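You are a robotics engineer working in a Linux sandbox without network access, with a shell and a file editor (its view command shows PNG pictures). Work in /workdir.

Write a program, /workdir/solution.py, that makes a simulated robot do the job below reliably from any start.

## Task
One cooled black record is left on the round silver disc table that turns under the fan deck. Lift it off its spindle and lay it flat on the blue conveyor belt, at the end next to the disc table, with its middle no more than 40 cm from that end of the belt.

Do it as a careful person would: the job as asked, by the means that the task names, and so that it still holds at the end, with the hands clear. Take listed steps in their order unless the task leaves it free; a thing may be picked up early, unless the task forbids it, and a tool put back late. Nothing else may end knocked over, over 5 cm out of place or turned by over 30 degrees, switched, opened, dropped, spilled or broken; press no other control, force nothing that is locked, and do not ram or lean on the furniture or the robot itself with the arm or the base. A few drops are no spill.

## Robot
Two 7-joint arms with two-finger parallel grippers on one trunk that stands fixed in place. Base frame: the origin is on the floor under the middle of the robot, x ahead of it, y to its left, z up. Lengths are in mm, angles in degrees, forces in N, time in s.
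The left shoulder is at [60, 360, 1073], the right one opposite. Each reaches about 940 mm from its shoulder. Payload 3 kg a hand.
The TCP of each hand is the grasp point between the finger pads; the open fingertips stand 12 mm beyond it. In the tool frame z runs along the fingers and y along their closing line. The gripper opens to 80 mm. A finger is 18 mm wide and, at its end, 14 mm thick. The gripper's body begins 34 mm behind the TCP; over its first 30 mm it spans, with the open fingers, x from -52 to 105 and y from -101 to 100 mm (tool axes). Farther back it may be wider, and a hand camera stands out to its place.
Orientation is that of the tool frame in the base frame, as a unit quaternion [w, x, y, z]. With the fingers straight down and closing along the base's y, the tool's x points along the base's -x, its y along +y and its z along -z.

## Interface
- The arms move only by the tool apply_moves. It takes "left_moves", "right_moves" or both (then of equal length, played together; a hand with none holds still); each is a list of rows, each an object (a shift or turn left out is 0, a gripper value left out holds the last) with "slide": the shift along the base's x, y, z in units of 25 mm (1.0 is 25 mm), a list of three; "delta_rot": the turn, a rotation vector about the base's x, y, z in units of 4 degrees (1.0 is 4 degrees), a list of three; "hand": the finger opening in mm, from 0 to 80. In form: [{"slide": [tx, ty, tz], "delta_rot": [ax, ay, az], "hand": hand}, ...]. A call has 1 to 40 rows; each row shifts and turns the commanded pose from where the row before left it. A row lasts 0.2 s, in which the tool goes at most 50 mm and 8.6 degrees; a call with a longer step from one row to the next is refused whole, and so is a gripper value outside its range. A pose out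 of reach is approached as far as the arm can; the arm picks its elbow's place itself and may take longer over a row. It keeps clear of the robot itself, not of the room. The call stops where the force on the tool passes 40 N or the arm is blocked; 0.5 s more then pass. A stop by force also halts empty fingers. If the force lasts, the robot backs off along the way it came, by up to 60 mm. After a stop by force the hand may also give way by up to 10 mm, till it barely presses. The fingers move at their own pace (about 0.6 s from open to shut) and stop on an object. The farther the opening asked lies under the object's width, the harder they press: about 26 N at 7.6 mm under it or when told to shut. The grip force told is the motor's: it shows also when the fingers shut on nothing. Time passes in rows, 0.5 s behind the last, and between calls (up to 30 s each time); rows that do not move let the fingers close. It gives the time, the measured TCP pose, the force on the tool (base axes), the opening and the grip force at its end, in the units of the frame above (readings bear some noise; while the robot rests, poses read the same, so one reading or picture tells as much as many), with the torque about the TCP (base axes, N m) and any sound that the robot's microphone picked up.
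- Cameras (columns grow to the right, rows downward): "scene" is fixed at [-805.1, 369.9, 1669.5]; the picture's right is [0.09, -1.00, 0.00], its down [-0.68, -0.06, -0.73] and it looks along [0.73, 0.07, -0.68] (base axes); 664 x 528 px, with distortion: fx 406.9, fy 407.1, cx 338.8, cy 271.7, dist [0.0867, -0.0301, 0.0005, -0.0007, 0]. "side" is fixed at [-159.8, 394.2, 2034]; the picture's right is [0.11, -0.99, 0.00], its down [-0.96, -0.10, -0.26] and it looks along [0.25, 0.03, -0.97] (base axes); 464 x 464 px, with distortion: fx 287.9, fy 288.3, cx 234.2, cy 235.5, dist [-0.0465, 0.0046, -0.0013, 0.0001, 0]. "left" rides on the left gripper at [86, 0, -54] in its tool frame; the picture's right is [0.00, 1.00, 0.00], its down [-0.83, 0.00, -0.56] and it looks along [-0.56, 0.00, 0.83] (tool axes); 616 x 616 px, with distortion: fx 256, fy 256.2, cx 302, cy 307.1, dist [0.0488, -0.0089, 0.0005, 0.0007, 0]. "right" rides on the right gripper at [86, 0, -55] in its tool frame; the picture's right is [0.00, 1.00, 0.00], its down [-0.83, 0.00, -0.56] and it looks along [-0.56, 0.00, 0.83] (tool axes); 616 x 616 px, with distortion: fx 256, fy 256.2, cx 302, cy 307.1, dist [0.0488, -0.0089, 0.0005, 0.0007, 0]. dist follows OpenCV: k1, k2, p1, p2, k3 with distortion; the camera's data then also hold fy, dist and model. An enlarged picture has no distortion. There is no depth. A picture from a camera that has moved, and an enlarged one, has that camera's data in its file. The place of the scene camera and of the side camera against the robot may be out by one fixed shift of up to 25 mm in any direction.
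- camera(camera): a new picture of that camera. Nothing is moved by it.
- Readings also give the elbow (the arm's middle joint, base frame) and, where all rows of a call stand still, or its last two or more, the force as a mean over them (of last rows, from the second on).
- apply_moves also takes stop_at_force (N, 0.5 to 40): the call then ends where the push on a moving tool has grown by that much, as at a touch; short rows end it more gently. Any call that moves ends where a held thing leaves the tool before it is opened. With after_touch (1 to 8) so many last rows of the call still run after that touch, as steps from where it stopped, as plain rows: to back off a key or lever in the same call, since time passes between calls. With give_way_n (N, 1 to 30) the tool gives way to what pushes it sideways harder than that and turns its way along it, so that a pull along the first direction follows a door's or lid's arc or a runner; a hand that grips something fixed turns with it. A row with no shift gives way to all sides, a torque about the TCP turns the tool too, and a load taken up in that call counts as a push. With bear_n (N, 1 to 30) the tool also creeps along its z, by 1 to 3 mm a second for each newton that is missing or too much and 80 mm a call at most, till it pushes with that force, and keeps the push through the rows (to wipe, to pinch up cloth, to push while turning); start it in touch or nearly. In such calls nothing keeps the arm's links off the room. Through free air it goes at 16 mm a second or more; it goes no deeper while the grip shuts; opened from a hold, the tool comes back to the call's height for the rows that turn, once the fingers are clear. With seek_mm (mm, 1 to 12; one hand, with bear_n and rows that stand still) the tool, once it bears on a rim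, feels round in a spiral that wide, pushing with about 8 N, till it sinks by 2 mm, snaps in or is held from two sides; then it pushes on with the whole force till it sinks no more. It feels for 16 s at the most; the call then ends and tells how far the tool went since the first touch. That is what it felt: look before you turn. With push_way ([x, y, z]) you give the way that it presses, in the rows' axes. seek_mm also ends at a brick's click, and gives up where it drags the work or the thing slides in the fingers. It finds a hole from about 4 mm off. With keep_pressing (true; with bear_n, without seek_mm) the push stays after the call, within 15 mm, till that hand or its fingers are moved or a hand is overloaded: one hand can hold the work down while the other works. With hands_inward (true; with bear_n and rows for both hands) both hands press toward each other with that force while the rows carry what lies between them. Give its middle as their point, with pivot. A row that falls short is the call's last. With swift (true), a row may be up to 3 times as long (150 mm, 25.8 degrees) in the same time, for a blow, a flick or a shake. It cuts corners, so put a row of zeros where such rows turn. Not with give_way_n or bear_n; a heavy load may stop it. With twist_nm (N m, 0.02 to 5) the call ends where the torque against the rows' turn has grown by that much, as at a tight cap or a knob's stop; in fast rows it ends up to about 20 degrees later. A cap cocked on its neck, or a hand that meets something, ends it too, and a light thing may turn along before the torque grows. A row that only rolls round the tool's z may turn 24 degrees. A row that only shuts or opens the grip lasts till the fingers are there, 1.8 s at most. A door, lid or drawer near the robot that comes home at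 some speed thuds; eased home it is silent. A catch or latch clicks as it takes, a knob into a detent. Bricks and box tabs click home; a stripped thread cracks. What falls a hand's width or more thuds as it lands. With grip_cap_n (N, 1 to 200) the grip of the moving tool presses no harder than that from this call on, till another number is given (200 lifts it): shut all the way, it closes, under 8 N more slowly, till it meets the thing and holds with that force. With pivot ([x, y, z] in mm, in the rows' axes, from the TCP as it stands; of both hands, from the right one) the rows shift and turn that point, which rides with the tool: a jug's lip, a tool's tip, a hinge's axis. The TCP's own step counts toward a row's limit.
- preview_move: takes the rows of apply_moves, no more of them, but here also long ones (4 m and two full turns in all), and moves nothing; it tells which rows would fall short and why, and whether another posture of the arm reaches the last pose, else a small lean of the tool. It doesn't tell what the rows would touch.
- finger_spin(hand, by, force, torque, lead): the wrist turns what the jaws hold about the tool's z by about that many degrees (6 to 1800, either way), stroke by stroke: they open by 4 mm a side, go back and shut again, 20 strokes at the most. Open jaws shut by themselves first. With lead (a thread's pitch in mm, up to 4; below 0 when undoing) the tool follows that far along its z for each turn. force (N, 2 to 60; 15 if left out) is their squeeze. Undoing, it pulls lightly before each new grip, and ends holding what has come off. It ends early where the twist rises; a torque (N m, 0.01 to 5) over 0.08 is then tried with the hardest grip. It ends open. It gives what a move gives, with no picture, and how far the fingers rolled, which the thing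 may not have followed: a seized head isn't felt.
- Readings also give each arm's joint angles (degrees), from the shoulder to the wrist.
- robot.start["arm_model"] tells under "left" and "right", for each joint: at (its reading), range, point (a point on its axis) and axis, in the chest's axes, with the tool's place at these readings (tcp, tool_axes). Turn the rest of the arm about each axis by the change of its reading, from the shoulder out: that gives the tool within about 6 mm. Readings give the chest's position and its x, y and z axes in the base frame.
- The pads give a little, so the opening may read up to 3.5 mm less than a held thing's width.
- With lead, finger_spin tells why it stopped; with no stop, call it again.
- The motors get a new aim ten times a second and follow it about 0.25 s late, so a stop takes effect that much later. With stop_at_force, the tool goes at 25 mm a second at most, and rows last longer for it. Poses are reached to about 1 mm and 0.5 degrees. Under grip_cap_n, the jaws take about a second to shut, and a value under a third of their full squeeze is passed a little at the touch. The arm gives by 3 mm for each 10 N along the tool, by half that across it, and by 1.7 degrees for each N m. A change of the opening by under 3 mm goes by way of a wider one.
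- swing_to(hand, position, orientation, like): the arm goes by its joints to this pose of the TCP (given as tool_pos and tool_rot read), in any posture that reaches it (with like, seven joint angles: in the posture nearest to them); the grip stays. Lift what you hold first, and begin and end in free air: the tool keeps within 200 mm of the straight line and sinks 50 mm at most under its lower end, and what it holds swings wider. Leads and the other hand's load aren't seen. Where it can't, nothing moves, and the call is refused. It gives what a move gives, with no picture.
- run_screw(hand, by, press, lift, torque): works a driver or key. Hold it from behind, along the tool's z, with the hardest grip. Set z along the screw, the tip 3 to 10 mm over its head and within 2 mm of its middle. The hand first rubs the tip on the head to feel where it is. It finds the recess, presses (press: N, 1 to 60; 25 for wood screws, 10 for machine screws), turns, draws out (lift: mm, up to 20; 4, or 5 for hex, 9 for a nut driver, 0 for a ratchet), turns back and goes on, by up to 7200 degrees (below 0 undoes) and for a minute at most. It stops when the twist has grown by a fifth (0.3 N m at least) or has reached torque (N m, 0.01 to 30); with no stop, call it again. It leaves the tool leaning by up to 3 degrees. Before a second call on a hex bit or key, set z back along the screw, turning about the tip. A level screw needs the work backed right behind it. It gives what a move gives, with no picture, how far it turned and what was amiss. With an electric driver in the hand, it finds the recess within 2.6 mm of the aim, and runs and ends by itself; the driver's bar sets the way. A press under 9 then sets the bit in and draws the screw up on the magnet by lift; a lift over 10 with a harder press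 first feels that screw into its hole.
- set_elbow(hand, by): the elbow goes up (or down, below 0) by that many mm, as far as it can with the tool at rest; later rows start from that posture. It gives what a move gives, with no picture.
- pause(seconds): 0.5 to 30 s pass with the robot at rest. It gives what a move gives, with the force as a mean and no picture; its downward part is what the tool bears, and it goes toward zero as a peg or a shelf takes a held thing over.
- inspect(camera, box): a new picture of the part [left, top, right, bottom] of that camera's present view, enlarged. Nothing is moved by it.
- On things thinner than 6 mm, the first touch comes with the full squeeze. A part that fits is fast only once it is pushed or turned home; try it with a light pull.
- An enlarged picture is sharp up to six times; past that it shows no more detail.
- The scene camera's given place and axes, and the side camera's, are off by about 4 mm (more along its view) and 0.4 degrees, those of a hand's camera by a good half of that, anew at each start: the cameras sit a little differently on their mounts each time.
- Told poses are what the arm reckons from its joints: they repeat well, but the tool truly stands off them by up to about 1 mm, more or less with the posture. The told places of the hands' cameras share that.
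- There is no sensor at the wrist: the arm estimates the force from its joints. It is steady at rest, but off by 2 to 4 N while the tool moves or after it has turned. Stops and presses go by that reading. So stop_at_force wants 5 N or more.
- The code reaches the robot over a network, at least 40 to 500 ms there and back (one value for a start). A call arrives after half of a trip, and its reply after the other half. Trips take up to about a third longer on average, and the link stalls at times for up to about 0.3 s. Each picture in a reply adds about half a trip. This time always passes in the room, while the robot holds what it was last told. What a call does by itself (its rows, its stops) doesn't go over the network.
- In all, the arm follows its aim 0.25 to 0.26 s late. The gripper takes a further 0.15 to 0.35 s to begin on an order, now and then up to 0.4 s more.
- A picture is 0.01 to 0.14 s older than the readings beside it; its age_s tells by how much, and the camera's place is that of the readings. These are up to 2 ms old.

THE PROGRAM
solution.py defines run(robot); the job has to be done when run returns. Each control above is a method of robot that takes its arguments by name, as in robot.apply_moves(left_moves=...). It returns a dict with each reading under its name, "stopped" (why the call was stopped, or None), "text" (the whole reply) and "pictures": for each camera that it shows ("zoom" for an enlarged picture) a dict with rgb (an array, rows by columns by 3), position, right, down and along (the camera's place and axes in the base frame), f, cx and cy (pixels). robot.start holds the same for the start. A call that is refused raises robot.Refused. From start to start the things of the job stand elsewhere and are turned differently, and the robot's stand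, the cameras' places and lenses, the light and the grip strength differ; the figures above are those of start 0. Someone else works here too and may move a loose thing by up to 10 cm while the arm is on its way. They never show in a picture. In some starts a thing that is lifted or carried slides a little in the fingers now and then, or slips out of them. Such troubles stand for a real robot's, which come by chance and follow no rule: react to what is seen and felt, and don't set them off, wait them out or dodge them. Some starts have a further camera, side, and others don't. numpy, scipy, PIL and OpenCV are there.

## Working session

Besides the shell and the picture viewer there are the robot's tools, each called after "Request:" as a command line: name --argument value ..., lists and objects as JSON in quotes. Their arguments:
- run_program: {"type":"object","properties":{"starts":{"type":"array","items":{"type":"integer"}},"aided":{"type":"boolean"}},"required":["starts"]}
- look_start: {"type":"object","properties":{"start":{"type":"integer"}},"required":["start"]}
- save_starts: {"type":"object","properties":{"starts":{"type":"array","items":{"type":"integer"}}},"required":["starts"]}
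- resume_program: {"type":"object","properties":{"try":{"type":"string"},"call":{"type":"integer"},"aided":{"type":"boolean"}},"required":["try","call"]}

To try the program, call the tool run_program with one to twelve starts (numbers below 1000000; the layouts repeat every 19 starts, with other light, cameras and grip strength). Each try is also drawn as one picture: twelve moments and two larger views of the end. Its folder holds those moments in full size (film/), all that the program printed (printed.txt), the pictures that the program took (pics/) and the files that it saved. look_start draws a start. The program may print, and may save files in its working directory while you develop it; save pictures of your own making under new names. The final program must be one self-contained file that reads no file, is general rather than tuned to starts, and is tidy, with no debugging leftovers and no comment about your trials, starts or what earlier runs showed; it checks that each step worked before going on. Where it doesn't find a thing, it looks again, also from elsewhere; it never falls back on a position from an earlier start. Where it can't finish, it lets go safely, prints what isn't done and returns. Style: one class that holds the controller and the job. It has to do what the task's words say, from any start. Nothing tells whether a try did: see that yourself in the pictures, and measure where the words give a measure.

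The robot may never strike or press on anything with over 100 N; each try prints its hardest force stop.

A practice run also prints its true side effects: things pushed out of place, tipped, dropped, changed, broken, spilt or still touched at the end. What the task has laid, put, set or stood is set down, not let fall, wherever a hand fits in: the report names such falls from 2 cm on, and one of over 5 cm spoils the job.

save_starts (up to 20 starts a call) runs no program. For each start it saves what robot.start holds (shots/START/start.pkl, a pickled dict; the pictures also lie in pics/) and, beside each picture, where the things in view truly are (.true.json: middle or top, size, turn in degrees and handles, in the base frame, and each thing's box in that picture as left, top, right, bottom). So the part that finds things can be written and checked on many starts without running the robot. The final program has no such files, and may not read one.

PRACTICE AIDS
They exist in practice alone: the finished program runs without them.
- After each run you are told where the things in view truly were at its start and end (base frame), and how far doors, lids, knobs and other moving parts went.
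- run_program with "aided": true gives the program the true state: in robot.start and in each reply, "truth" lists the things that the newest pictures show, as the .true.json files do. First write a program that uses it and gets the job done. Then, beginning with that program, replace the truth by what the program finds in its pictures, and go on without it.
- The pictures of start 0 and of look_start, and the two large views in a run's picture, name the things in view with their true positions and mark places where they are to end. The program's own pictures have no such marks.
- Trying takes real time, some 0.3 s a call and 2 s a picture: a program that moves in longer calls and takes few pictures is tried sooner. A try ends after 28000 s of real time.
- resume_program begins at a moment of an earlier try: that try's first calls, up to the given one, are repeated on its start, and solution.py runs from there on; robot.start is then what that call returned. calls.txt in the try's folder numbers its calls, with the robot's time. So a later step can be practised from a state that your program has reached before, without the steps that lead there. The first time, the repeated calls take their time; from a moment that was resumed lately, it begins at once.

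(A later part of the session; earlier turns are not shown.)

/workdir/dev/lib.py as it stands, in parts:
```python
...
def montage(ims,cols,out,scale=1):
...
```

Request:
run_program --starts '[0,1,2,4,5,14,201,202,203,204,205,206]' --aided true

```text
start 0: the program ran to its end; ended at 16 s after 15 calls; force stops 0; side effects: none; picture: runs/014_start0/film.png
truly, at the start (base frame, mm): vinyl record middle [342.0, -129.0, 607.0], turned 45.0 degrees; conveyor infeed top [152.0, 1008.0, 520.0], turned 45.0 degrees; cooling fan middle [653.0, -214.0, 844.0], turned to 0.0 degrees (shut 0.0, open 360.0)
truly, at the end (base frame, mm): vinyl record middle [342.0, -129.0, 607.0], turned 45.0 degrees; conveyor infeed top [152.0, 1008.0, 520.0], turned 45.0 degrees; cooling fan middle [653.0, -214.0, 844.0], turned to 0.0 degrees (shut 0.0, open 360.0)
truly, parts that move: cooling fan turns from 0 (shut) to 360 (open) degrees: 0 at the start, 0 to 0 on the way, 0 at the end
t=2.0 right p=[483.9, 42.8, 1149.8] z=[ 0. -0. -1.] q=[70.1, 4.5, -27.5, 101.9, 2.0, 74.0, 42.2] F=[0.8, 0.9, 0.7] M=[-0.17, 0.01, -0.03] w=80.0 g=0.0
t=4.4 left p=[408.6, 520.2, 1149.7] z=[ 0.  0. -1.] q=[-21.0, -31.9, -3.1, 138.1, -1.7, 73.7, -23.1] F=[0.5, -0.2, -2.8] M=[-0.06, -0.12, -0.15] w=80.0 g=0.0
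t=5.9 right p=[439.8, -40.3, 1156.6] z=[-0.56  0.01 -0.83] q=[60.5, 7.8, -30.6, 96.2, 20.9, 106.6, 29.9] F=[-2.4, 2.5, -0.5] M=[-0.42, -0.1, 0.06] w=80.0 g=0.0
t=7.3 right p=[362.3, -79.4, 1155.7] z=[-0.56 -0.01 -0.83] q=[67.7, -10.0, -31.9, 115.0, 14.6, 101.3, 36.7] F=[-1.5, 0.3, 2.6] M=[-0.12, -0.18, 0.04] w=80.0 g=0.0
{'position': array([ 322.9,  -78.3, 1249. ]), 'right': array([-0.0016,  1.    , -0.0067]), 'down': array([1.    , 0.0016, 0.0021]), 'along': array([ 0.0022, -0.0067, -1.    ]), 'f': 1070.6, 'cx': 386.7, 'cy': 281.5, 'age_s': 0.035, 'rgb': (616, 616, 3)}
t=9.1 left p=[441.0, 450.5, 1156.8] z=[-0.56 -0.   -0.83] q=[-17.4, -7.9, 6.9, 112.9, -5.2, 108.2, -10.8] F=[-1.2, -0.1, -0.5] M=[-0.05, -0.21, -0.24] w=80.0 g=0.0
t=11.6 left p=[434.3, 509.8, 1174.3] z=[-0.13 -0.22 -0.97] q=[-27.3, -20.1, 1.1, 122.9, 8.5, 90.0, 32.6] F=[1.5, -3.9, 0.9] M=[0.37, -0.12, -0.07] w=80.0 g=0.0
t=15.5 left p=[49.1, 907.4, 1005.6] z=[-0.39 -0.4  -0.83] q=[-56.0, 22.3, -31.6, 101.5, -10.7, 85.1, -39.9] F=[0.2, -2.6, 0.3] M=[0.11, -0.09, -0.01] w=80.0 g=0.1
{'stopped': None, 'text': 'every row is in reach', 'every row is in reach': '', 'pictures': {}}
{'stopped': None, 'text': 'left hand would fall short: row 1 (row 1: the arm is stretched; short by 849.0 mm and 0.0 degrees; no clear posture reaches the last pose from here)', 'left hand would fall short': 'row 1 (row 1: the arm is stretched; short by 849.0 mm and 0.0 degrees; no clear posture reaches the last pose from here)', 'pictures': {}}

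start 1: the program ran to its end; ended at 16 s after 15 calls; force stops 0; side effects: none; picture: runs/014_start1/film.png
truly, at the start (base frame, mm): vinyl record middle [519.0, -165.0, 607.0], turned 45.0 degrees; conveyor infeed top [329.0, 972.0, 520.0], turned 45.0 degrees; cooling fan middle [829.0, -250.0, 844.0], turned to 0.0 degrees (shut 0.0, open 360.0)
truly, at the end (base frame, mm): vinyl record middle [519.0, -165.0, 607.0], turned 45.0 degrees; conveyor infeed top [329.0, 972.0, 520.0], turned 45.0 degrees; cooling fan middle [829.0, -250.0, 844.0], turned to 0.0 degrees (shut 0.0, open 360.0)
truly, parts that move: cooling fan turns from 0 (shut) to 360 (open) degrees: 0 at the start, 0 to 0 on the way, 0 at the end
t=2.2 right p=[642.1, 82.3, 1149.4] z=[ 0.  0. -1.] q=[35.7, 37.9, 2.8, 51.8, -1.7, 90.3, 37.9] F=[0.6, 1.1, -0.4] M=[-0.07, 0.0, 0.12] w=80.1 g=0.2
t=4.1 left p=[446.3, 501.6, 1150.1] z=[ 0.  0. -1.] q=[-20.5, -26.7, 0.3, 134.0, 0.2, 72.7, -20.3] F=[0.5, 1.4, 0.5] M=[-0.28, 0.0, 0.01] w=80.1 g=0.0
t=5.9 right p=[440.6, -40.5, 1156.1] z=[-0.56  0.   -0.83] q=[26.9, 6.9, 5.4, 96.4, 17.6, 105.5, 33.0] F=[1.0, 2.3, 0.1] M=[-0.28, 0.08, 0.22] w=80.1 g=0.1
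t=7.3 right p=[539.2, -115.1, 1156.9] z=[-0.56  0.   -0.83] q=[20.5, 18.2, 1.3, 80.2, 12.8, 113.3, 23.7] F=[-0.2, 0.9, -0.5] M=[-0.08, -0.13, 0.0] w=80.1 g=0.0
{'position': array([ 499.2, -115.3, 1249.4]), 'right': array([ 2.6e-03,  1.0e+00, -1.0e-04]), 'down': array([ 1.    , -0.0026,  0.0019]), 'along': array([ 1.9e-03, -1.0e-04, -1.0e+00]), 'f': 1071.2, 'cx': 392.9, 'cy': 279.5, 'age_s': 0.027, 'rgb': (616, 616, 3)}
t=9.2 left p=[442.1, 450.1, 1156.2] z=[-0.56  0.   -0.83] q=[-18.0, -7.6, 7.6, 112.8, -5.4, 108.3, -11.0] F=[-0.5, 1.2, -0.2] M=[-0.16, 0.39, -0.18] w=80.1 g=0.1
t=11.7 left p=[433.5, 509.8, 1174.0] z=[-0.13 -0.22 -0.97] q=[-28.0, -20.3, 1.6, 123.1, 8.8, 90.0, 32.9] F=[0.3, 0.6, 0.2] M=[-0.16, -0.1, -0.2] w=80.1 g=0.0
t=15.5 left p=[227.1, 869.7, 1006.3] z=[-0.39 -0.39 -0.83] q=[-50.0, 22.1, -19.8, 98.2, -6.4, 91.8, -23.8] F=[0.4, 2.5, 0.6] M=[-0.02, 0.05, 0.03] w=80.1 g=0.0
{'stopped': None, 'text': 'every row is in reach', 'every row is in reach': '', 'pictures': {}}
{'stopped': None, 'text': 'left hand would fall short: row 1 (row 1: the arm is stretched; short by 853.0 mm and 0.0 degrees; no clear posture reaches the last pose from here)', 'left hand would fall short': 'row 1 (row 1: the arm is stretched; short by 853.0 mm and 0.0 degrees; no clear posture reaches the last pose from here)', 'pictures': {}}

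start 2: the program ran to its end; ended at 17 s after 15 calls; force stops 0; side effects: none; picture: runs/014_start2/film.png
truly, at the start (base frame, mm): vinyl record middle [378.0, -165.0, 607.0], turned 45.0 degrees; conveyor infeed top [187.0, 972.0, 520.0], turned 45.0 degrees; cooling fan middle [688.0, -250.0, 844.0], turned to 0.0 degrees (shut 0.0, open 360.0)
truly, at the end (base frame, mm): vinyl record middle [378.0, -165.0, 607.0], turned 45.0 degrees; conveyor infeed top [187.0, 972.0, 520.0], turned 45.0 degrees; cooling fan middle [688.0, -250.0, 844.0], turned to 0.0 degrees (shut 0.0, open 360.0)
truly, parts that move: cooling fan turns from 0 (shut) to 360 (open) degrees: 0 at the start, 0 to 0 on the way, 0 at the end
t=2.4 right p=[477.4, 89.4, 1150.9] z=[-0.  0. -1.] q=[46.1, 9.4, 1.1, 94.7, -0.1, 76.0, 47.3] F=[1.6, 0.1, -1.8] M=[-0.12, 0.17, -0.11] w=80.1 g=0.0
t=4.5 left p=[447.8, 499.7, 1150.6] z=[ 0.  0. -1.] q=[-19.3, -26.5, -0.4, 133.7, -0.2, 72.7, -19.7] F=[-0.1, -1.6, -1.8] M=[0.16, 0.0, 0.03] w=80.1 g=0.0
t=6.3 right p=[440.2, -39.7, 1157.2] z=[-0.56 -0.   -0.83] q=[35.3, 7.0, -3.3, 96.0, 18.2, 106.0, 32.3] F=[-1.0, 0.6, 0.3] M=[-0.16, -0.03, -0.09] w=80.1 g=0.0
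t=7.8 right p=[398.8, -114.7, 1155.5] z=[-0.56  0.   -0.83] q=[32.9, -6.3, -5.0, 112.1, 15.4, 104.2, 27.8] F=[0.1, 0.7, -0.6] M=[-0.23, -0.01, -0.14] w=80.1 g=0.1
{'position': array([ 358.4, -115.3, 1248.3]), 'right': array([-0.0012,  1.    ,  0.0035]), 'down': array([1.    , 0.0012, 0.0027]), 'along': array([ 0.0027,  0.0035, -1.    ]), 'f': 1071.2, 'cx': 397.0, 'cy': 279.5, 'age_s': 0.029, 'rgb': (616, 616, 3)}
t=10.1 left p=[440.5, 450.4, 1157.2] z=[-0.56 -0.   -0.83] q=[-17.0, -8.0, 6.5, 113.0, -5.3, 108.3, -10.8] F=[-0.7, -0.4, -0.5] M=[0.01, -0.01, 0.07] w=80.1 g=0.0
t=12.8 left p=[434.1, 509.8, 1173.6] z=[-0.13 -0.23 -0.97] q=[-27.0, -20.3, 0.6, 123.2, 8.8, 89.7, 32.5] F=[-1.7, -2.3, -2.4] M=[0.09, -0.39, -0.19] w=80.1 g=0.0
t=16.5 left p=[85.6, 870.8, 1007.8] z=[-0.4  -0.39 -0.83] q=[-52.9, 16.0, -29.3, 108.7, -12.7, 84.8, -33.9] F=[-1.9, -1.2, -0.8] M=[-0.07, -0.3, -0.03] w=80.1 g=0.1
{'stopped': None, 'text': 'every row is in reach', 'every row is in reach': '', 'pictures': {}}
{'stopped': None, 'text': 'left hand would fall short: row 1 (row 1: the arm is stretched; short by 815.0 mm and 0.0 degrees; no clear posture reaches the last pose from here)', 'left hand would fall short': 'row 1 (row 1: the arm is stretched; short by 815.0 mm and 0.0 degrees; no clear posture reaches the last pose from here)', 'pictures': {}}

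start 4: the program ran to its end; ended at 18 s after 15 calls; force stops 0; side effects: none; picture: runs/014_start4/film.png
truly, at the start (base frame, mm): vinyl record middle [378.0, -235.0, 607.0], turned 45.0 degrees; conveyor infeed top [187.0, 902.0, 520.0], turned 45.0 degrees; cooling fan middle [688.0, -320.0, 844.0], turned to 0.0 degrees (shut 0.0, open 360.0)
truly, at the end (base frame, mm): vinyl record middle [378.0, -235.0, 607.0], turned 45.0 degrees; conveyor infeed top [187.0, 902.0, 520.0], turned 45.0 degrees; cooling fan middle [688.0, -320.0, 844.0], turned to 0.0 degrees (shut 0.0, open 360.0)
truly, parts that move: cooling fan turns from 0 (shut) to 360 (open) degrees: 0 at the start, 0 to 0 on the way, 0 at the end
t=2.1 right p=[481.7, 59.8, 1150.2] z=[ 0.  0. -1.] q=[70.0, 6.5, -26.5, 99.4, 3.0, 74.7, 42.8] F=[-0.5, 0.9, 0.8] M=[-0.08, -0.06, -0.05] w=79.9 g=0.2
t=4.2 left p=[447.6, 467.9, 1149.6] z=[ 0. -0. -1.] q=[-16.2, -28.4, 0.5, 135.4, 0.3, 72.8, -16.0] F=[-0.7, 1.5, -2.2] M=[-0.18, -0.05, -0.17] w=79.9 g=0.0
t=5.8 right p=[439.5, -38.7, 1157.1] z=[-0.56  0.   -0.83] q=[59.7, 7.8, -29.5, 96.1, 20.7, 106.5, 29.8] F=[0.2, 1.4, 0.1] M=[0.08, 0.12, -0.35] w=79.9 g=0.1
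t=7.6 right p=[399.1, -186.1, 1155.9] z=[-0.56 -0.   -0.83] q=[60.1, -13.9, -36.1, 117.1, 6.9, 105.1, 27.2] F=[-1.2, 0.4, -2.0] M=[-0.04, 0.06, -0.35] w=79.9 g=0.1
{'position': array([ 359.1, -185.8, 1249.3]), 'right': array([ 0.0019,  1.    , -0.0053]), 'down': array([ 1.    , -0.0019, -0.0022]), 'along': array([-0.0022, -0.0052, -1.    ]), 'f': 1078.1, 'cx': 385.1, 'cy': 277.3, 'age_s': 0.045, 'rgb': (616, 616, 3)}
t=9.9 left p=[440.4, 449.8, 1157.4] z=[-0.56  0.   -0.83] q=[-15.3, -8.0, 5.1, 113.0, -5.6, 108.2, -10.7] F=[-0.9, -1.2, -1.9] M=[-0.07, -0.12, 0.03] w=79.9 g=0.1
t=12.7 left p=[434.4, 509.2, 1174.3] z=[-0.13 -0.23 -0.97] q=[-25.4, -20.3, -0.6, 123.2, 8.3, 89.7, 33.3] F=[-0.7, -0.8, 1.7] M=[0.0, -0.26, -0.24] w=79.9 g=0.1
t=17.1 left p=[87.1, 800.1, 1006.6] z=[-0.4  -0.4  -0.83] q=[-44.8, 3.8, -34.2, 123.4, -16.6, 82.9, -28.1] F=[-1.1, -2.3, -0.7] M=[-0.12, -0.17, -0.23] w=79.9 g=0.0
{'stopped': None, 'text': 'every row is in reach', 'every row is in reach': '', 'pictures': {}}
{'stopped': None, 'text': 'left hand would fall short: row 1 (row 1: the arm is stretched; short by 745.0 mm and 0.0 degrees; no clear posture reaches the last pose from here)', 'left hand would fall short': 'row 1 (row 1: the arm is stretched; short by 745.0 mm and 0.0 degrees; no clear posture reaches the last pose from here)', 'pictures': {}}

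start 5: the program ran to its end; ended at 20 s after 15 calls; force stops 0; side effects: none; picture: runs/014_start5/film.png
truly, at the start (base frame, mm): vinyl record middle [307.0, -236.0, 607.0], turned 45.0 degrees; conveyor infeed top [117.0, 902.0, 520.0], turned 45.0 degrees; cooling fan middle [617.0, -320.0, 844.0], turned to 0.0 degrees (shut 0.0, open 360.0)
truly, at the end (base frame, mm): vinyl record middle [307.0, -236.0, 607.0], turned 45.0 degrees; conveyor infeed top [117.0, 902.0, 520.0], turned 45.0 degrees; cooling fan middle [617.0, -320.0, 844.0], turned to 0.0 degrees (shut 0.0, open 360.0)
truly, parts that move: cooling fan turns from 0 (shut) to 360 (open) degrees: 0 at the start, 0 to 0 on the way, 0 at the end
t=2.1 right p=[483.3, 47.2, 1149.6] z=[ 0.  0. -1.] q=[70.3, 5.1, -27.5, 101.2, 2.4, 74.3, 42.3] F=[0.8, -0.3, -0.1] M=[-0.22, 0.14, 0.03] w=80.1 g=0.1
t=4.0 left p=[433.1, 541.3, 1149.9] z=[ 0.  0. -1.] q=[-26.1, -26.0, 0.1, 133.4, 0.0, 72.6, -26.0] F=[0.2, -0.7, -0.4] M=[0.07, -0.14, -0.04] w=80.1 g=0.1
t=5.8 right p=[440.5, -38.8, 1156.9] z=[-0.56  0.   -0.83] q=[60.6, 7.9, -30.6, 96.1, 20.8, 106.6, 30.0] F=[0.7, -0.1, 1.1] M=[0.19, 0.0, 0.02] w=80.1 g=0.0
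t=8.1 right p=[326.5, -186.7, 1155.5] z=[-0.56 -0.   -0.83] q=[61.0, -27.6, -31.3, 129.1, 5.6, 103.4, 36.3] F=[0.6, 0.4, 0.5] M=[0.04, 0.04, 0.08] w=80.1 g=0.1
{'position': array([ 287.2, -186.4, 1249. ]), 'right': array([-4.0e-04,  1.0e+00, -3.9e-03]), 'down': array([ 1.e+00,  4.e-04, -9.e-04]), 'along': array([-9.0e-04, -3.9e-03, -1.0e+00]), 'f': 1070.6, 'cx': 386.7, 'cy': 277.6, 'age_s': 0.037, 'rgb': (616, 616, 3)}
t=11.0 left p=[440.2, 450.0, 1156.9] z=[-0.56  0.   -0.83] q=[-21.7, -8.1, 11.1, 113.1, -5.1, 108.1, -11.1] F=[-0.1, -0.6, -1.0] M=[0.1, 0.08, -0.18] w=80.1 g=0.2
t=14.2 left p=[435.9, 509.0, 1174.3] z=[-0.13 -0.23 -0.97] q=[-31.4, -20.1, 4.7, 122.8, 9.7, 90.0, 31.6] F=[0.8, -6.4, 1.6] M=[0.62, 0.19, -0.18] w=80.1 g=0.0
t=18.3 left p=[14.0, 800.1, 1006.8] z=[-0.4  -0.4  -0.83] q=[-54.8, 1.9, -32.1, 125.7, -21.4, 80.1, -33.4] F=[1.0, -4.7, 1.6] M=[0.4, 0.11, -0.43] w=80.1 g=0.0
{'stopped': None, 'text': 'every row is in reach', 'every row is in reach': '', 'pictures': {}}
{'stopped': None, 'text': 'left hand would fall short: row 1 (row 1: the arm is stretched; short by 736.0 mm and 0.0 degrees; no clear posture reaches the last pose from here)', 'left hand would fall short': 'row 1 (row 1: the arm is stretched; short by 736.0 mm and 0.0 degrees; no clear posture reaches the last pose from here)', 'pictures': {}}

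start 14: the program ran to its end; ended at 18 s after 15 calls; force stops 0; side effects: none; picture: runs/014_start14/film.png
truly, at the start (base frame, mm): vinyl record middle [307.0, -165.0, 607.0], turned 45.0 degrees; conveyor infeed top [117.0, 972.0, 520.0], turned 45.0 degrees; cooling fan middle [617.0, -250.0, 844.0], turned to 0.0 degrees (shut 0.0, open 360.0)
truly, at the end (base frame, mm): vinyl record middle [307.0, -165.0, 607.0], turned 45.0 degrees; conveyor infeed top [117.0, 972.0, 520.0], turned 45.0 degrees; cooling fan middle [617.0, -250.0, 844.0], turned to 0.0 degrees (shut 0.0, open 360.0)
truly, parts that move: cooling fan turns from 0 (shut) to 360 (open) degrees: 0 at the start, 0 to 0 on the way, 0 at the end
t=2.2 right p=[483.2, 39.3, 1150.1] z=[ 0.  0. -1.] q=[36.5, 3.5, 7.1, 102.5, -0.5, 73.9, 43.6] F=[1.7, 0.5, 0.9] M=[-0.2, 0.05, 0.05] w=80.0 g=0.1
t=4.5 left p=[427.7, 517.3, 1149.7] z=[ 0. -0. -1.] q=[-19.6, -28.8, -3.1, 135.7, -1.4, 73.0, -21.7] F=[-0.9, -3.0, -0.7] M=[0.49, 0.03, -0.1] w=80.0 g=0.0
t=6.1 right p=[440.8, -39.9, 1156.8] z=[-0.56  0.01 -0.83] q=[29.2, 6.9, 3.0, 96.3, 17.8, 105.6, 32.5] F=[1.3, -0.2, 0.7] M=[-0.11, -0.04, 0.21] w=80.0 g=0.0
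t=7.8 right p=[328.0, -115.6, 1155.2] z=[-0.56 -0.   -0.83] q=[28.4, -17.1, 3.1, 123.5, 17.9, 103.1, 30.6] F=[1.3, -0.8, 0.3] M=[-0.08, -0.1, 0.12] w=80.0 g=0.0
{'position': array([ 287.4, -115. , 1248.4]), 'right': array([-0.0027,  1.    , -0.0068]), 'down': array([1.    , 0.0028, 0.0038]), 'along': array([ 0.0039, -0.0068, -1.    ]), 'f': 1070.6, 'cx': 386.7, 'cy': 283.6, 'age_s': 0.021, 'rgb': (616, 616, 3)}
t=10.0 left p=[441.2, 449.6, 1156.6] z=[-0.56  0.01 -0.83] q=[-16.2, -8.1, 5.9, 113.2, -5.5, 108.0, -10.7] F=[-1.3, 1.0, -0.4] M=[0.14, 0.05, -0.07] w=80.0 g=0.0
t=12.8 left p=[433.6, 510.0, 1174.3] z=[-0.13 -0.23 -0.96] q=[-26.3, -20.3, 0.0, 123.1, 8.7, 89.9, 32.9] F=[-0.7, -2.3, -1.3] M=[0.09, 0.21, -0.27] w=80.0 g=0.0
t=17.4 left p=[15.8, 869.4, 1006.5] z=[-0.39 -0.4  -0.83] q=[-53.3, 15.2, -36.0, 111.5, -14.6, 81.4, -39.9] F=[-2.1, -0.4, -2.6] M=[-0.04, 0.01, -0.28] w=80.0 g=0.0
{'stopped': None, 'text': 'every row is in reach', 'every row is in reach': '', 'pictures': {}}
{'stopped': None, 'text': 'left hand would fall short: row 1 (row 1: the arm is stretched; short by 806.0 mm and 0.0 degrees; no clear posture reaches the last pose from here)', 'left hand would fall short': 'row 1 (row 1: the arm is stretched; short by 806.0 mm and 0.0 degrees; no clear posture reaches the last pose from here)', 'pictures': {}}

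start 201: the program ran to its end; ended at 19 s after 15 calls; force stops 0; side effects: none; picture: runs/014_start201/film.png
truly, at the start (base frame, mm): vinyl record middle [307.0, -236.0, 607.0], turned 45.0 degrees; conveyor infeed top [117.0, 902.0, 520.0], turned 45.0 degrees; cooling fan middle [617.0, -320.0, 844.0], turned to 0.0 degrees (shut 0.0, open 360.0)
truly, at the end (base frame, mm): vinyl record middle [307.0, -236.0, 607.0], turned 45.0 degrees; conveyor infeed top [117.0, 902.0, 520.0], turned 45.0 degrees; cooling fan middle [617.0, -320.0, 844.0], turned to 0.0 degrees (shut 0.0, open 360.0)
truly, parts that move: cooling fan turns from 0 (shut) to 360 (open) degrees: 0 at the start, 0 to 0 on the way, 0 at the end
t=2.0 right p=[483.8, 37.9, 1150.3] z=[ 0.  0. -1.] q=[37.1, 3.5, 6.3, 102.5, -0.4, 74.1, 43.5] F=[0.0, 1.1, -1.0] M=[-0.1, -0.2, 0.19] w=79.9 g=0.1
t=4.1 left p=[365.6, 559.7, 1149.9] z=[ 0. -0. -1.] q=[-36.9, -35.4, 3.1, 140.6, 1.9, 74.7, -35.0] F=[-0.3, 1.2, 0.7] M=[-0.01, -0.15, 0.15] w=79.9 g=0.0
t=5.8 right p=[440.8, -40.0, 1156.8] z=[-0.56  0.   -0.83] q=[29.9, 6.8, 2.4, 96.4, 17.8, 105.4, 32.7] F=[0.2, -0.2, -1.3] M=[-0.04, 0.05, -0.03] w=79.9 g=0.1
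t=7.7 right p=[327.5, -186.5, 1154.9] z=[-0.56  0.   -0.83] q=[25.3, -22.9, -1.5, 128.6, 13.2, 105.5, 24.3] F=[1.4, 0.9, -0.5] M=[-0.03, -0.01, 0.08] w=79.9 g=0.1
{'position': array([ 287.3, -186. , 1248.1]), 'right': array([ 0.0042,  1.    , -0.0016]), 'down': array([ 1.    , -0.0042,  0.0017]), 'along': array([ 0.0017, -0.0016, -1.    ]), 'f': 1070.1, 'cx': 390.7, 'cy': 279.5, 'age_s': 0.105, 'rgb': (616, 616, 3)}
t=10.4 left p=[439.6, 450.4, 1157.2] z=[-0.56 -0.   -0.83] q=[-31.9, -8.6, 20.5, 113.1, -4.2, 108.2, -12.5] F=[0.6, 1.4, 0.8] M=[-0.06, -0.11, 0.2] w=79.9 g=0.1
t=13.8 left p=[435.1, 509.1, 1174.6] z=[-0.13 -0.22 -0.97] q=[-43.8, -21.1, 15.2, 122.8, 12.7, 90.6, 28.4] F=[-0.7, 0.2, -1.1] M=[-0.43, -0.33, 0.23] w=79.9 g=0.1
t=18.1 left p=[16.0, 801.0, 1006.2] z=[-0.4  -0.4  -0.83] q=[-63.4, 1.8, -23.2, 125.7, -21.5, 80.2, -32.7] F=[0.3, 0.7, -0.1] M=[-0.24, -0.06, 0.25] w=79.9 g=0.0
{'stopped': None, 'text': 'every row is in reach', 'every row is in reach': '', 'pictures': {}}
{'stopped': None, 'text': 'left hand would fall short: row 1 (row 1: the arm is stretched; short by 737.0 mm and 0.0 degrees; no clear posture reaches the last pose from here)', 'left hand would fall short': 'row 1 (row 1: the arm is stretched; short by 737.0 mm and 0.0 degrees; no clear posture reaches the last pose from here)', 'pictures': {}}

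start 202: the program ran to its end; ended at 18 s after 15 calls; force stops 0; side effects: none; picture: runs/014_start202/film.png
truly, at the start (base frame, mm): vinyl record middle [378.0, -236.0, 607.0], turned 45.0 degrees; conveyor infeed top [188.0, 902.0, 520.0], turned 45.0 degrees; cooling fan middle [688.0, -320.0, 844.0], turned to 0.0 degrees (shut 0.0, open 360.0)
truly, at the end (base frame, mm): vinyl record middle [378.0, -236.0, 607.0], turned 45.0 degrees; conveyor infeed top [188.0, 902.0, 520.0], turned 45.0 degrees; cooling fan middle [688.0, -320.0, 844.0], turned to 0.0 degrees (shut 0.0, open 360.0)
truly, parts that move: cooling fan turns from 0 (shut) to 360 (open) degrees: 0 at the start, 0 to 0 on the way, 0 at the end
t=2.2 right p=[483.0, 44.0, 1150.9] z=[ 0. -0. -1.] q=[72.3, 4.6, -29.8, 101.7, 2.3, 74.2, 42.2] F=[1.0, -2.0, -0.9] M=[0.09, 0.38, 0.22] w=79.9 g=0.1
t=4.5 left p=[387.0, 519.1, 1150.1] z=[ 0.  0. -1.] q=[-23.3, -35.6, -2.1, 140.8, -1.3, 74.8, -24.6] F=[-0.4, 1.4, -0.5] M=[-0.2, -0.07, -0.05] w=79.9 g=0.1
t=6.3 right p=[441.1, -39.5, 1156.7] z=[-0.56  0.   -0.83] q=[62.4, 8.2, -32.7, 95.9, 21.1, 106.8, 29.5] F=[1.8, -1.3, -0.3] M=[0.21, 0.39, 0.0] w=79.9 g=0.1
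t=8.1 right p=[398.4, -186.2, 1155.7] z=[-0.56 -0.   -0.83] q=[64.0, -15.1, -39.3, 117.5, 6.0, 104.7, 28.2] F=[0.5, -0.9, 0.2] M=[-0.14, 0.33, 0.17] w=79.9 g=0.1
{'position': array([ 358. , -186.3, 1248.6]), 'right': array([ 8.0e-04,  1.0e+00, -3.1e-03]), 'down': array([ 1.0e+00, -8.0e-04,  4.4e-03]), 'along': array([ 0.0044, -0.0031, -1.    ]), 'f': 1077.4, 'cx': 389.2, 'cy': 281.4, 'age_s': 0.12, 'rgb': (616, 616, 3)}
t=10.4 left p=[440.8, 449.8, 1156.6] z=[-0.56  0.   -0.83] q=[-19.6, -8.0, 9.1, 113.1, -5.3, 108.1, -11.2] F=[-0.6, 0.8, 1.1] M=[-0.13, -0.02, 0.26] w=79.9 g=0.0
t=13.2 left p=[434.7, 509.6, 1174.4] z=[-0.13 -0.23 -0.96] q=[-31.9, -20.2, 4.8, 122.9, 10.0, 90.3, 31.5] F=[-1.0, -0.9, 0.6] M=[0.08, -0.18, 0.1] w=79.9 g=0.0
t=17.5 left p=[86.7, 800.9, 1007.1] z=[-0.39 -0.39 -0.83] q=[-50.7, 3.1, -28.3, 123.7, -16.9, 82.3, -27.5] F=[-1.1, -0.3, 2.3] M=[-0.02, -0.08, 0.21] w=79.9 g=0.0
{'stopped': None, 'text': 'every row is in reach', 'every row is in reach': '', 'pictures': {}}
{'stopped': None, 'text': 'left hand would fall short: row 1 (row 1: the arm is stretched; short by 744.0 mm and 0.0 degrees; no clear posture reaches the last pose from here)', 'left hand would fall short': 'row 1 (row 1: the arm is stretched; short by 744.0 mm and 0.0 degrees; no clear posture reaches the last pose from here)', 'pictures': {}}

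start 203: the program ran to its end; ended at 21 s after 15 calls; force stops 0; side effects: none; picture: runs/014_start203/film.png
truly, at the start (base frame, mm): vinyl record middle [519.0, -165.0, 607.0], turned 45.0 degrees; conveyor infeed top [329.0, 972.0, 520.0], turned 45.0 degrees; cooling fan middle [829.0, -250.0, 844.0], turned to 0.0 degrees (shut 0.0, open 360.0)
truly, at the end (base frame, mm): vinyl record middle [519.0, -165.0, 607.0], turned 45.0 degrees; conveyor infeed top [329.0, 972.0, 520.0], turned 45.0 degrees; cooling fan middle [829.0, -250.0, 844.0], turned to 0.0 degrees (shut 0.0, open 360.0)
truly, parts that move: cooling fan turns from 0 (shut) to 360 (open) degrees: 0 at the start, 0 to 0 on the way, 0 at the end
t=2.5 right p=[652.8, 68.5, 1149.8] z=[ 0.  0. -1.] q=[34.2, 38.2, 3.1, 51.3, -1.9, 90.5, 36.6] F=[-1.5, 1.1, -1.6] M=[-0.02, 0.03, 0.06] w=79.9 g=0.0
t=4.9 left p=[396.6, 541.9, 1150.2] z=[ 0. -0. -1.] q=[-31.5, -32.0, 2.5, 138.2, 1.4, 73.8, -29.8] F=[-0.5, -0.7, -1.0] M=[0.22, -0.29, 0.09] w=79.9 g=0.1
t=7.0 right p=[440.8, -39.9, 1156.7] z=[-0.56 -0.   -0.83] q=[26.2, 7.1, 6.3, 96.0, 17.5, 105.7, 32.9] F=[-1.1, 0.7, -0.4] M=[0.08, 0.14, 0.03] w=79.9 g=0.0
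t=9.2 right p=[539.1, -115.0, 1156.2] z=[-0.56  0.   -0.83] q=[19.9, 18.0, 2.1, 80.5, 12.7, 112.9, 23.8] F=[-2.2, 1.2, 0.2] M=[-0.07, -0.01, 0.15] w=79.9 g=0.1
{'position': array([ 499.2, -114.9, 1249. ]), 'right': array([ 1.8e-03,  1.0e+00, -6.0e-04]), 'down': array([ 1.    , -0.0018,  0.0034]), 'along': array([ 3.4e-03, -6.0e-04, -1.0e+00]), 'f': 1071.2, 'cx': 392.9, 'cy': 279.5, 'age_s': 0.119, 'rgb': (616, 616, 3)}
t=12.0 left p=[440.8, 449.8, 1156.1] z=[-0.56  0.   -0.83] q=[-27.2, -8.2, 16.3, 113.0, -4.7, 108.1, -11.9] F=[1.7, 0.2, -0.4] M=[-0.03, 0.11, 0.15] w=79.9 g=0.1
t=15.1 left p=[434.6, 509.1, 1175.1] z=[-0.13 -0.23 -0.97] q=[-36.8, -20.7, 9.1, 123.0, 11.2, 90.3, 30.4] F=[0.5, -0.3, 1.2] M=[0.09, -0.17, 0.22] w=79.9 g=0.0
t=19.6 left p=[226.6, 870.4, 1007.1] z=[-0.4  -0.39 -0.83] q=[-57.8, 21.4, -10.6, 97.8, -9.5, 92.5, -21.8] F=[0.6, -0.2, 1.5] M=[0.08, -0.22, 0.18] w=79.9 g=0.2
{'stopped': None, 'text': 'every row is in reach', 'every row is in reach': '', 'pictures': {}}
{'stopped': None, 'text': 'left hand would fall short: row 1 (row 1: the arm is stretched; short by 854.0 mm and 0.0 degrees; no clear posture reaches the last pose from here)', 'left hand would fall short': 'row 1 (row 1: the arm is stretched; short by 854.0 mm and 0.0 degrees; no clear posture reaches the last pose from here)', 'pictures': {}}

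start 204: the program ran to its end; ended at 16 s after 15 calls; force stops 0; side effects: none; picture: runs/014_start204/film.png
truly, at the start (base frame, mm): vinyl record middle [307.0, -165.0, 607.0], turned 45.0 degrees; conveyor infeed top [117.0, 972.0, 520.0], turned 45.0 degrees; cooling fan middle [617.0, -250.0, 844.0], turned to 0.0 degrees (shut 0.0, open 360.0)
truly, at the end (base frame, mm): vinyl record middle [307.0, -165.0, 607.0], turned 45.0 degrees; conveyor infeed top [117.0, 972.0, 520.0], turned 45.0 degrees; cooling fan middle [617.0, -250.0, 844.0], turned to 0.0 degrees (shut 0.0, open 360.0)
truly, parts that move: cooling fan turns from 0 (shut) to 360 (open) degrees: 0 at the start, 0 to 0 on the way, 0 at the end
t=2.0 right p=[484.9, 1.0, 1150.0] z=[ 0.  0. -1.] q=[33.6, -0.8, 6.7, 107.8, 0.1, 73.0, 40.3] F=[-1.0, -0.8, -1.1] M=[-0.12, 0.0, 0.04] w=79.9 g=0.2
t=3.7 left p=[417.5, 554.3, 1151.2] z=[ 0.  0. -1.] q=[-29.1, -27.4, 0.5, 134.5, 0.3, 72.9, -28.7] F=[0.9, -0.1, -0.3] M=[0.02, -0.11, -0.05] w=79.9 g=0.1
t=5.3 right p=[440.1, -39.9, 1156.5] z=[-0.55 -0.   -0.83] q=[28.8, 6.8, 3.6, 96.4, 17.5, 105.4, 32.7] F=[1.2, -0.6, -1.6] M=[0.11, 0.31, 0.0] w=79.9 g=0.0
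t=7.0 right p=[328.0, -115.3, 1155.6] z=[-0.56  0.   -0.83] q=[27.9, -17.0, 3.4, 123.4, 18.4, 103.2, 30.3] F=[0.1, -0.9, -0.7] M=[-0.13, -0.02, -0.14] w=79.9 g=0.0
{'position': array([ 288.1, -115.1, 1248.8]), 'right': array([1.9e-03, 1.0e+00, 6.0e-04]), 'down': array([ 1.    , -0.0019, -0.0021]), 'along': array([-2.1e-03,  6.0e-04, -1.0e+00]), 'f': 1077.4, 'cx': 393.4, 'cy': 277.2, 'age_s': 0.039, 'rgb': (616, 616, 3)}
t=9.1 left p=[440.3, 450.6, 1157.0] z=[-0.55  0.01 -0.83] q=[-24.0, -8.4, 13.3, 113.3, -5.1, 107.8, -11.6] F=[-0.6, 0.5, -0.2] M=[-0.02, 0.09, -0.05] w=79.9 g=0.1
t=11.7 left p=[433.9, 510.3, 1175.4] z=[-0.12 -0.23 -0.97] q=[-36.4, -20.6, 8.5, 122.9, 11.2, 90.3, 30.1] F=[0.2, 0.1, 0.0] M=[0.16, -0.11, -0.19] w=79.9 g=0.1
t=15.6 left p=[15.1, 869.2, 1005.4] z=[-0.4  -0.4  -0.82] q=[-59.8, 14.5, -28.9, 111.3, -16.6, 81.8, -38.4] F=[-0.6, 1.8, 0.0] M=[0.01, -0.22, 0.06] w=79.9 g=0.1
{'stopped': None, 'text': 'every row is in reach', 'every row is in reach': '', 'pictures': {}}
{'stopped': None, 'text': 'left hand would fall short: row 1 (row 1: the arm is stretched; short by 807.0 mm and 0.0 degrees; no clear posture reaches the last pose from here)', 'left hand would fall short': 'row 1 (row 1: the arm is stretched; short by 807.0 mm and 0.0 degrees; no clear posture reaches the last pose from here)', 'pictures': {}}

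start 205: the program ran to its end; ended at 16 s after 15 calls; force stops 0; side effects: none; picture: runs/014_start205/film.png
truly, at the start (base frame, mm): vinyl record middle [378.0, -236.0, 607.0], turned 45.0 degrees; conveyor infeed top [188.0, 902.0, 520.0], turned 45.0 degrees; cooling fan middle [688.0, -320.0, 844.0], turned to 0.0 degrees (shut 0.0, open 360.0)
truly, at the end (base frame, mm): vinyl record middle [378.0, -236.0, 607.0], turned 45.0 degrees; conveyor infeed top [188.0, 902.0, 520.0], turned 45.0 degrees; cooling fan middle [688.0, -320.0, 844.0], turned to 0.0 degrees (shut 0.0, open 360.0)
truly, parts that move: cooling fan turns from 0 (shut) to 360 (open) degrees: 0 at the start, 0 to 0 on the way, 0 at the end
t=2.2 right p=[548.4, 35.1, 1150.1] z=[ 0.  0. -1.] q=[36.0, 12.2, 3.3, 91.0, -0.7, 76.8, 39.4] F=[1.5, 0.2, -1.8] M=[-0.12, 0.21, -0.02] w=80.1 g=0.1
t=4.6 left p=[401.7, 526.7, 1149.7] z=[ 0.  0. -1.] q=[-19.6, -32.7, -5.3, 138.6, -3.0, 73.9, -23.2] F=[0.9, 0.5, -1.7] M=[-0.04, 0.07, 0.1] w=80.1 g=0.0
t=6.2 right p=[441.2, -40.7, 1155.7] z=[-0.56  0.01 -0.83] q=[29.6, 6.8, 2.5, 96.6, 17.9, 105.3, 32.5] F=[1.4, -1.5, 0.5] M=[0.16, 0.08, 0.08] w=80.1 g=0.1
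t=7.8 right p=[398.0, -185.2, 1156.3] z=[-0.56  0.   -0.83] q=[23.4, -11.1, -2.7, 116.9, 11.5, 106.2, 21.0] F=[1.6, -1.0, 0.0] M=[0.13, 0.19, 0.03] w=80.1 g=0.0
{'position': array([ 358.3, -184.9, 1249.2]), 'right': array([-5.e-04,  1.e+00, -3.e-03]), 'down': array([ 1.e+00,  5.e-04, -8.e-04]), 'along': array([-8.e-04, -3.e-03, -1.e+00]), 'f': 1070.1, 'cx': 390.7, 'cy': 277.6, 'age_s': 0.042, 'rgb': (616, 616, 3)}
t=9.8 left p=[440.2, 449.5, 1156.5] z=[-0.56  0.   -0.83] q=[-15.4, -8.2, 5.2, 113.3, -5.5, 108.0, -10.9] F=[1.6, -1.9, -1.9] M=[0.1, 0.32, 0.02] w=80.1 g=0.1
t=12.4 left p=[434.9, 510.3, 1174.5] z=[-0.13 -0.23 -0.97] q=[-25.6, -20.2, -0.4, 123.0, 8.3, 89.7, 33.5] F=[0.3, -2.4, -1.0] M=[0.28, 0.14, 0.11] w=80.1 g=0.1
t=15.9 left p=[85.9, 799.2, 1007.0] z=[-0.39 -0.4  -0.83] q=[-46.7, 3.4, -32.4, 123.6, -16.7, 82.9, -28.5] F=[2.0, -2.7, -0.9] M=[0.12, 0.35, -0.03] w=80.1 g=0.1
{'stopped': None, 'text': 'every row is in reach', 'every row is in reach': '', 'pictures': {}}
{'stopped': None, 'text': 'left hand would fall short: row 1 (row 1: the arm is stretched; short by 745.0 mm and 0.0 degrees; no clear posture reaches the last pose from here)', 'left hand would fall short': 'row 1 (row 1: the arm is stretched; short by 745.0 mm and 0.0 degrees; no clear posture reaches the last pose from here)', 'pictures': {}}

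start 206: the program ran to its end; ended at 15 s after 15 calls; force stops 0; side effects: none; picture: runs/014_start206/film.png
truly, at the start (base frame, mm): vinyl record middle [519.0, -165.0, 607.0], turned 45.0 degrees; conveyor infeed top [329.0, 972.0, 520.0], turned 45.0 degrees; cooling fan middle [829.0, -250.0, 844.0], turned to 0.0 degrees (shut 0.0, open 360.0)
truly, at the end (base frame, mm): vinyl record middle [519.0, -165.0, 607.0], turned 45.0 degrees; conveyor infeed top [329.0, 972.0, 520.0], turned 45.0 degrees; cooling fan middle [829.0, -250.0, 844.0], turned to 0.0 degrees (shut 0.0, open 360.0)
truly, parts that move: cooling fan turns from 0 (shut) to 360 (open) degrees: 0 at the start, 0 to 0 on the way, 0 at the end
t=2.2 right p=[662.1, 20.5, 1149.6] z=[ 0.  0. -1.] q=[29.8, 31.5, 3.8, 62.3, -2.0, 86.2, 33.2] F=[0.0, -0.5, 0.4] M=[0.12, 0.19, 0.05] w=80.0 g=0.1
t=4.3 left p=[378.3, 555.9, 1149.4] z=[ 0.  0. -1.] q=[-33.2, -33.8, 1.3, 139.6, 0.8, 74.0, -32.1] F=[0.8, 0.1, 0.2] M=[-0.06, -0.09, -0.07] w=80.0 g=0.1
t=6.1 right p=[439.7, -39.9, 1156.9] z=[-0.55  0.   -0.83] q=[25.1, 6.7, 7.6, 96.6, 17.3, 105.2, 33.3] F=[1.4, -0.8, -0.2] M=[0.05, 0.22, 0.0] w=80.0 g=0.1
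t=7.6 right p=[539.9, -115.1, 1156.9] z=[-0.56  0.   -0.83] q=[18.9, 18.3, 3.3, 80.0, 12.5, 113.2, 24.0] F=[0.1, -0.4, -0.7] M=[0.2, 0.13, -0.09] w=80.0 g=0.0
{'position': array([ 500.4, -115.9, 1249.2]), 'right': array([0.0017, 1.    , 0.001 ]), 'down': array([ 1.    , -0.0017,  0.001 ]), 'along': array([ 0.001,  0.001, -1.   ]), 'f': 1071.2, 'cx': 392.9, 'cy': 279.5, 'age_s': 0.112, 'rgb': (616, 616, 3)}
t=9.3 left p=[440.0, 450.5, 1156.1] z=[-0.56  0.01 -0.83] q=[-28.0, -8.5, 16.9, 113.3, -4.7, 107.8, -12.0] F=[2.9, 1.1, 0.4] M=[-0.33, 0.37, -0.03] w=80.0 g=0.0
t=11.9 left p=[434.9, 509.4, 1174.7] z=[-0.13 -0.23 -0.97] q=[-39.6, -20.6, 11.5, 122.8, 11.8, 90.6, 29.5] F=[0.5, -3.1, 1.0] M=[0.29, -0.03, 0.03] w=80.0 g=0.1
t=15.0 left p=[227.5, 870.8, 1007.2] z=[-0.39 -0.4  -0.83] q=[-58.4, 21.7, -10.1, 97.3, -9.1, 92.8, -21.9] F=[-0.4, -0.8, 2.5] M=[0.13, -0.14, 0.04] w=80.0 g=0.1
{'stopped': None, 'text': 'every row is in reach', 'every row is in reach': '', 'pictures': {}}
{'stopped': None, 'text': 'left hand would fall short: row 1 (row 1: the arm is stretched; short by 855.0 mm and 0.0 degrees; no clear posture reaches the last pose from here)', 'left hand would fall short': 'row 1 (row 1: the arm is stretched; short by 855.0 mm and 0.0 degrees; no clear posture reaches the last pose from here)', 'pictures': {}}
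```

```bash
cd /workdir/dev; ls ../runs/014_start0/pics | grep png; python3 -c "
from lib import *
fs=[]
for s in (0,5,203,204):
    fs+=[f for f in sorted(glob.glob(f'../runs/014_start{s}/pics/*.png')) if '/000_' not in f]
montage(fs,6,'m.png',.5)
"
```

```text
000_left.png
000_right.png
000_scene.png
000_side.png
005_right.png
007_right.png
008_zoom.png
010_left.png
013_left.png
015_left.png
```

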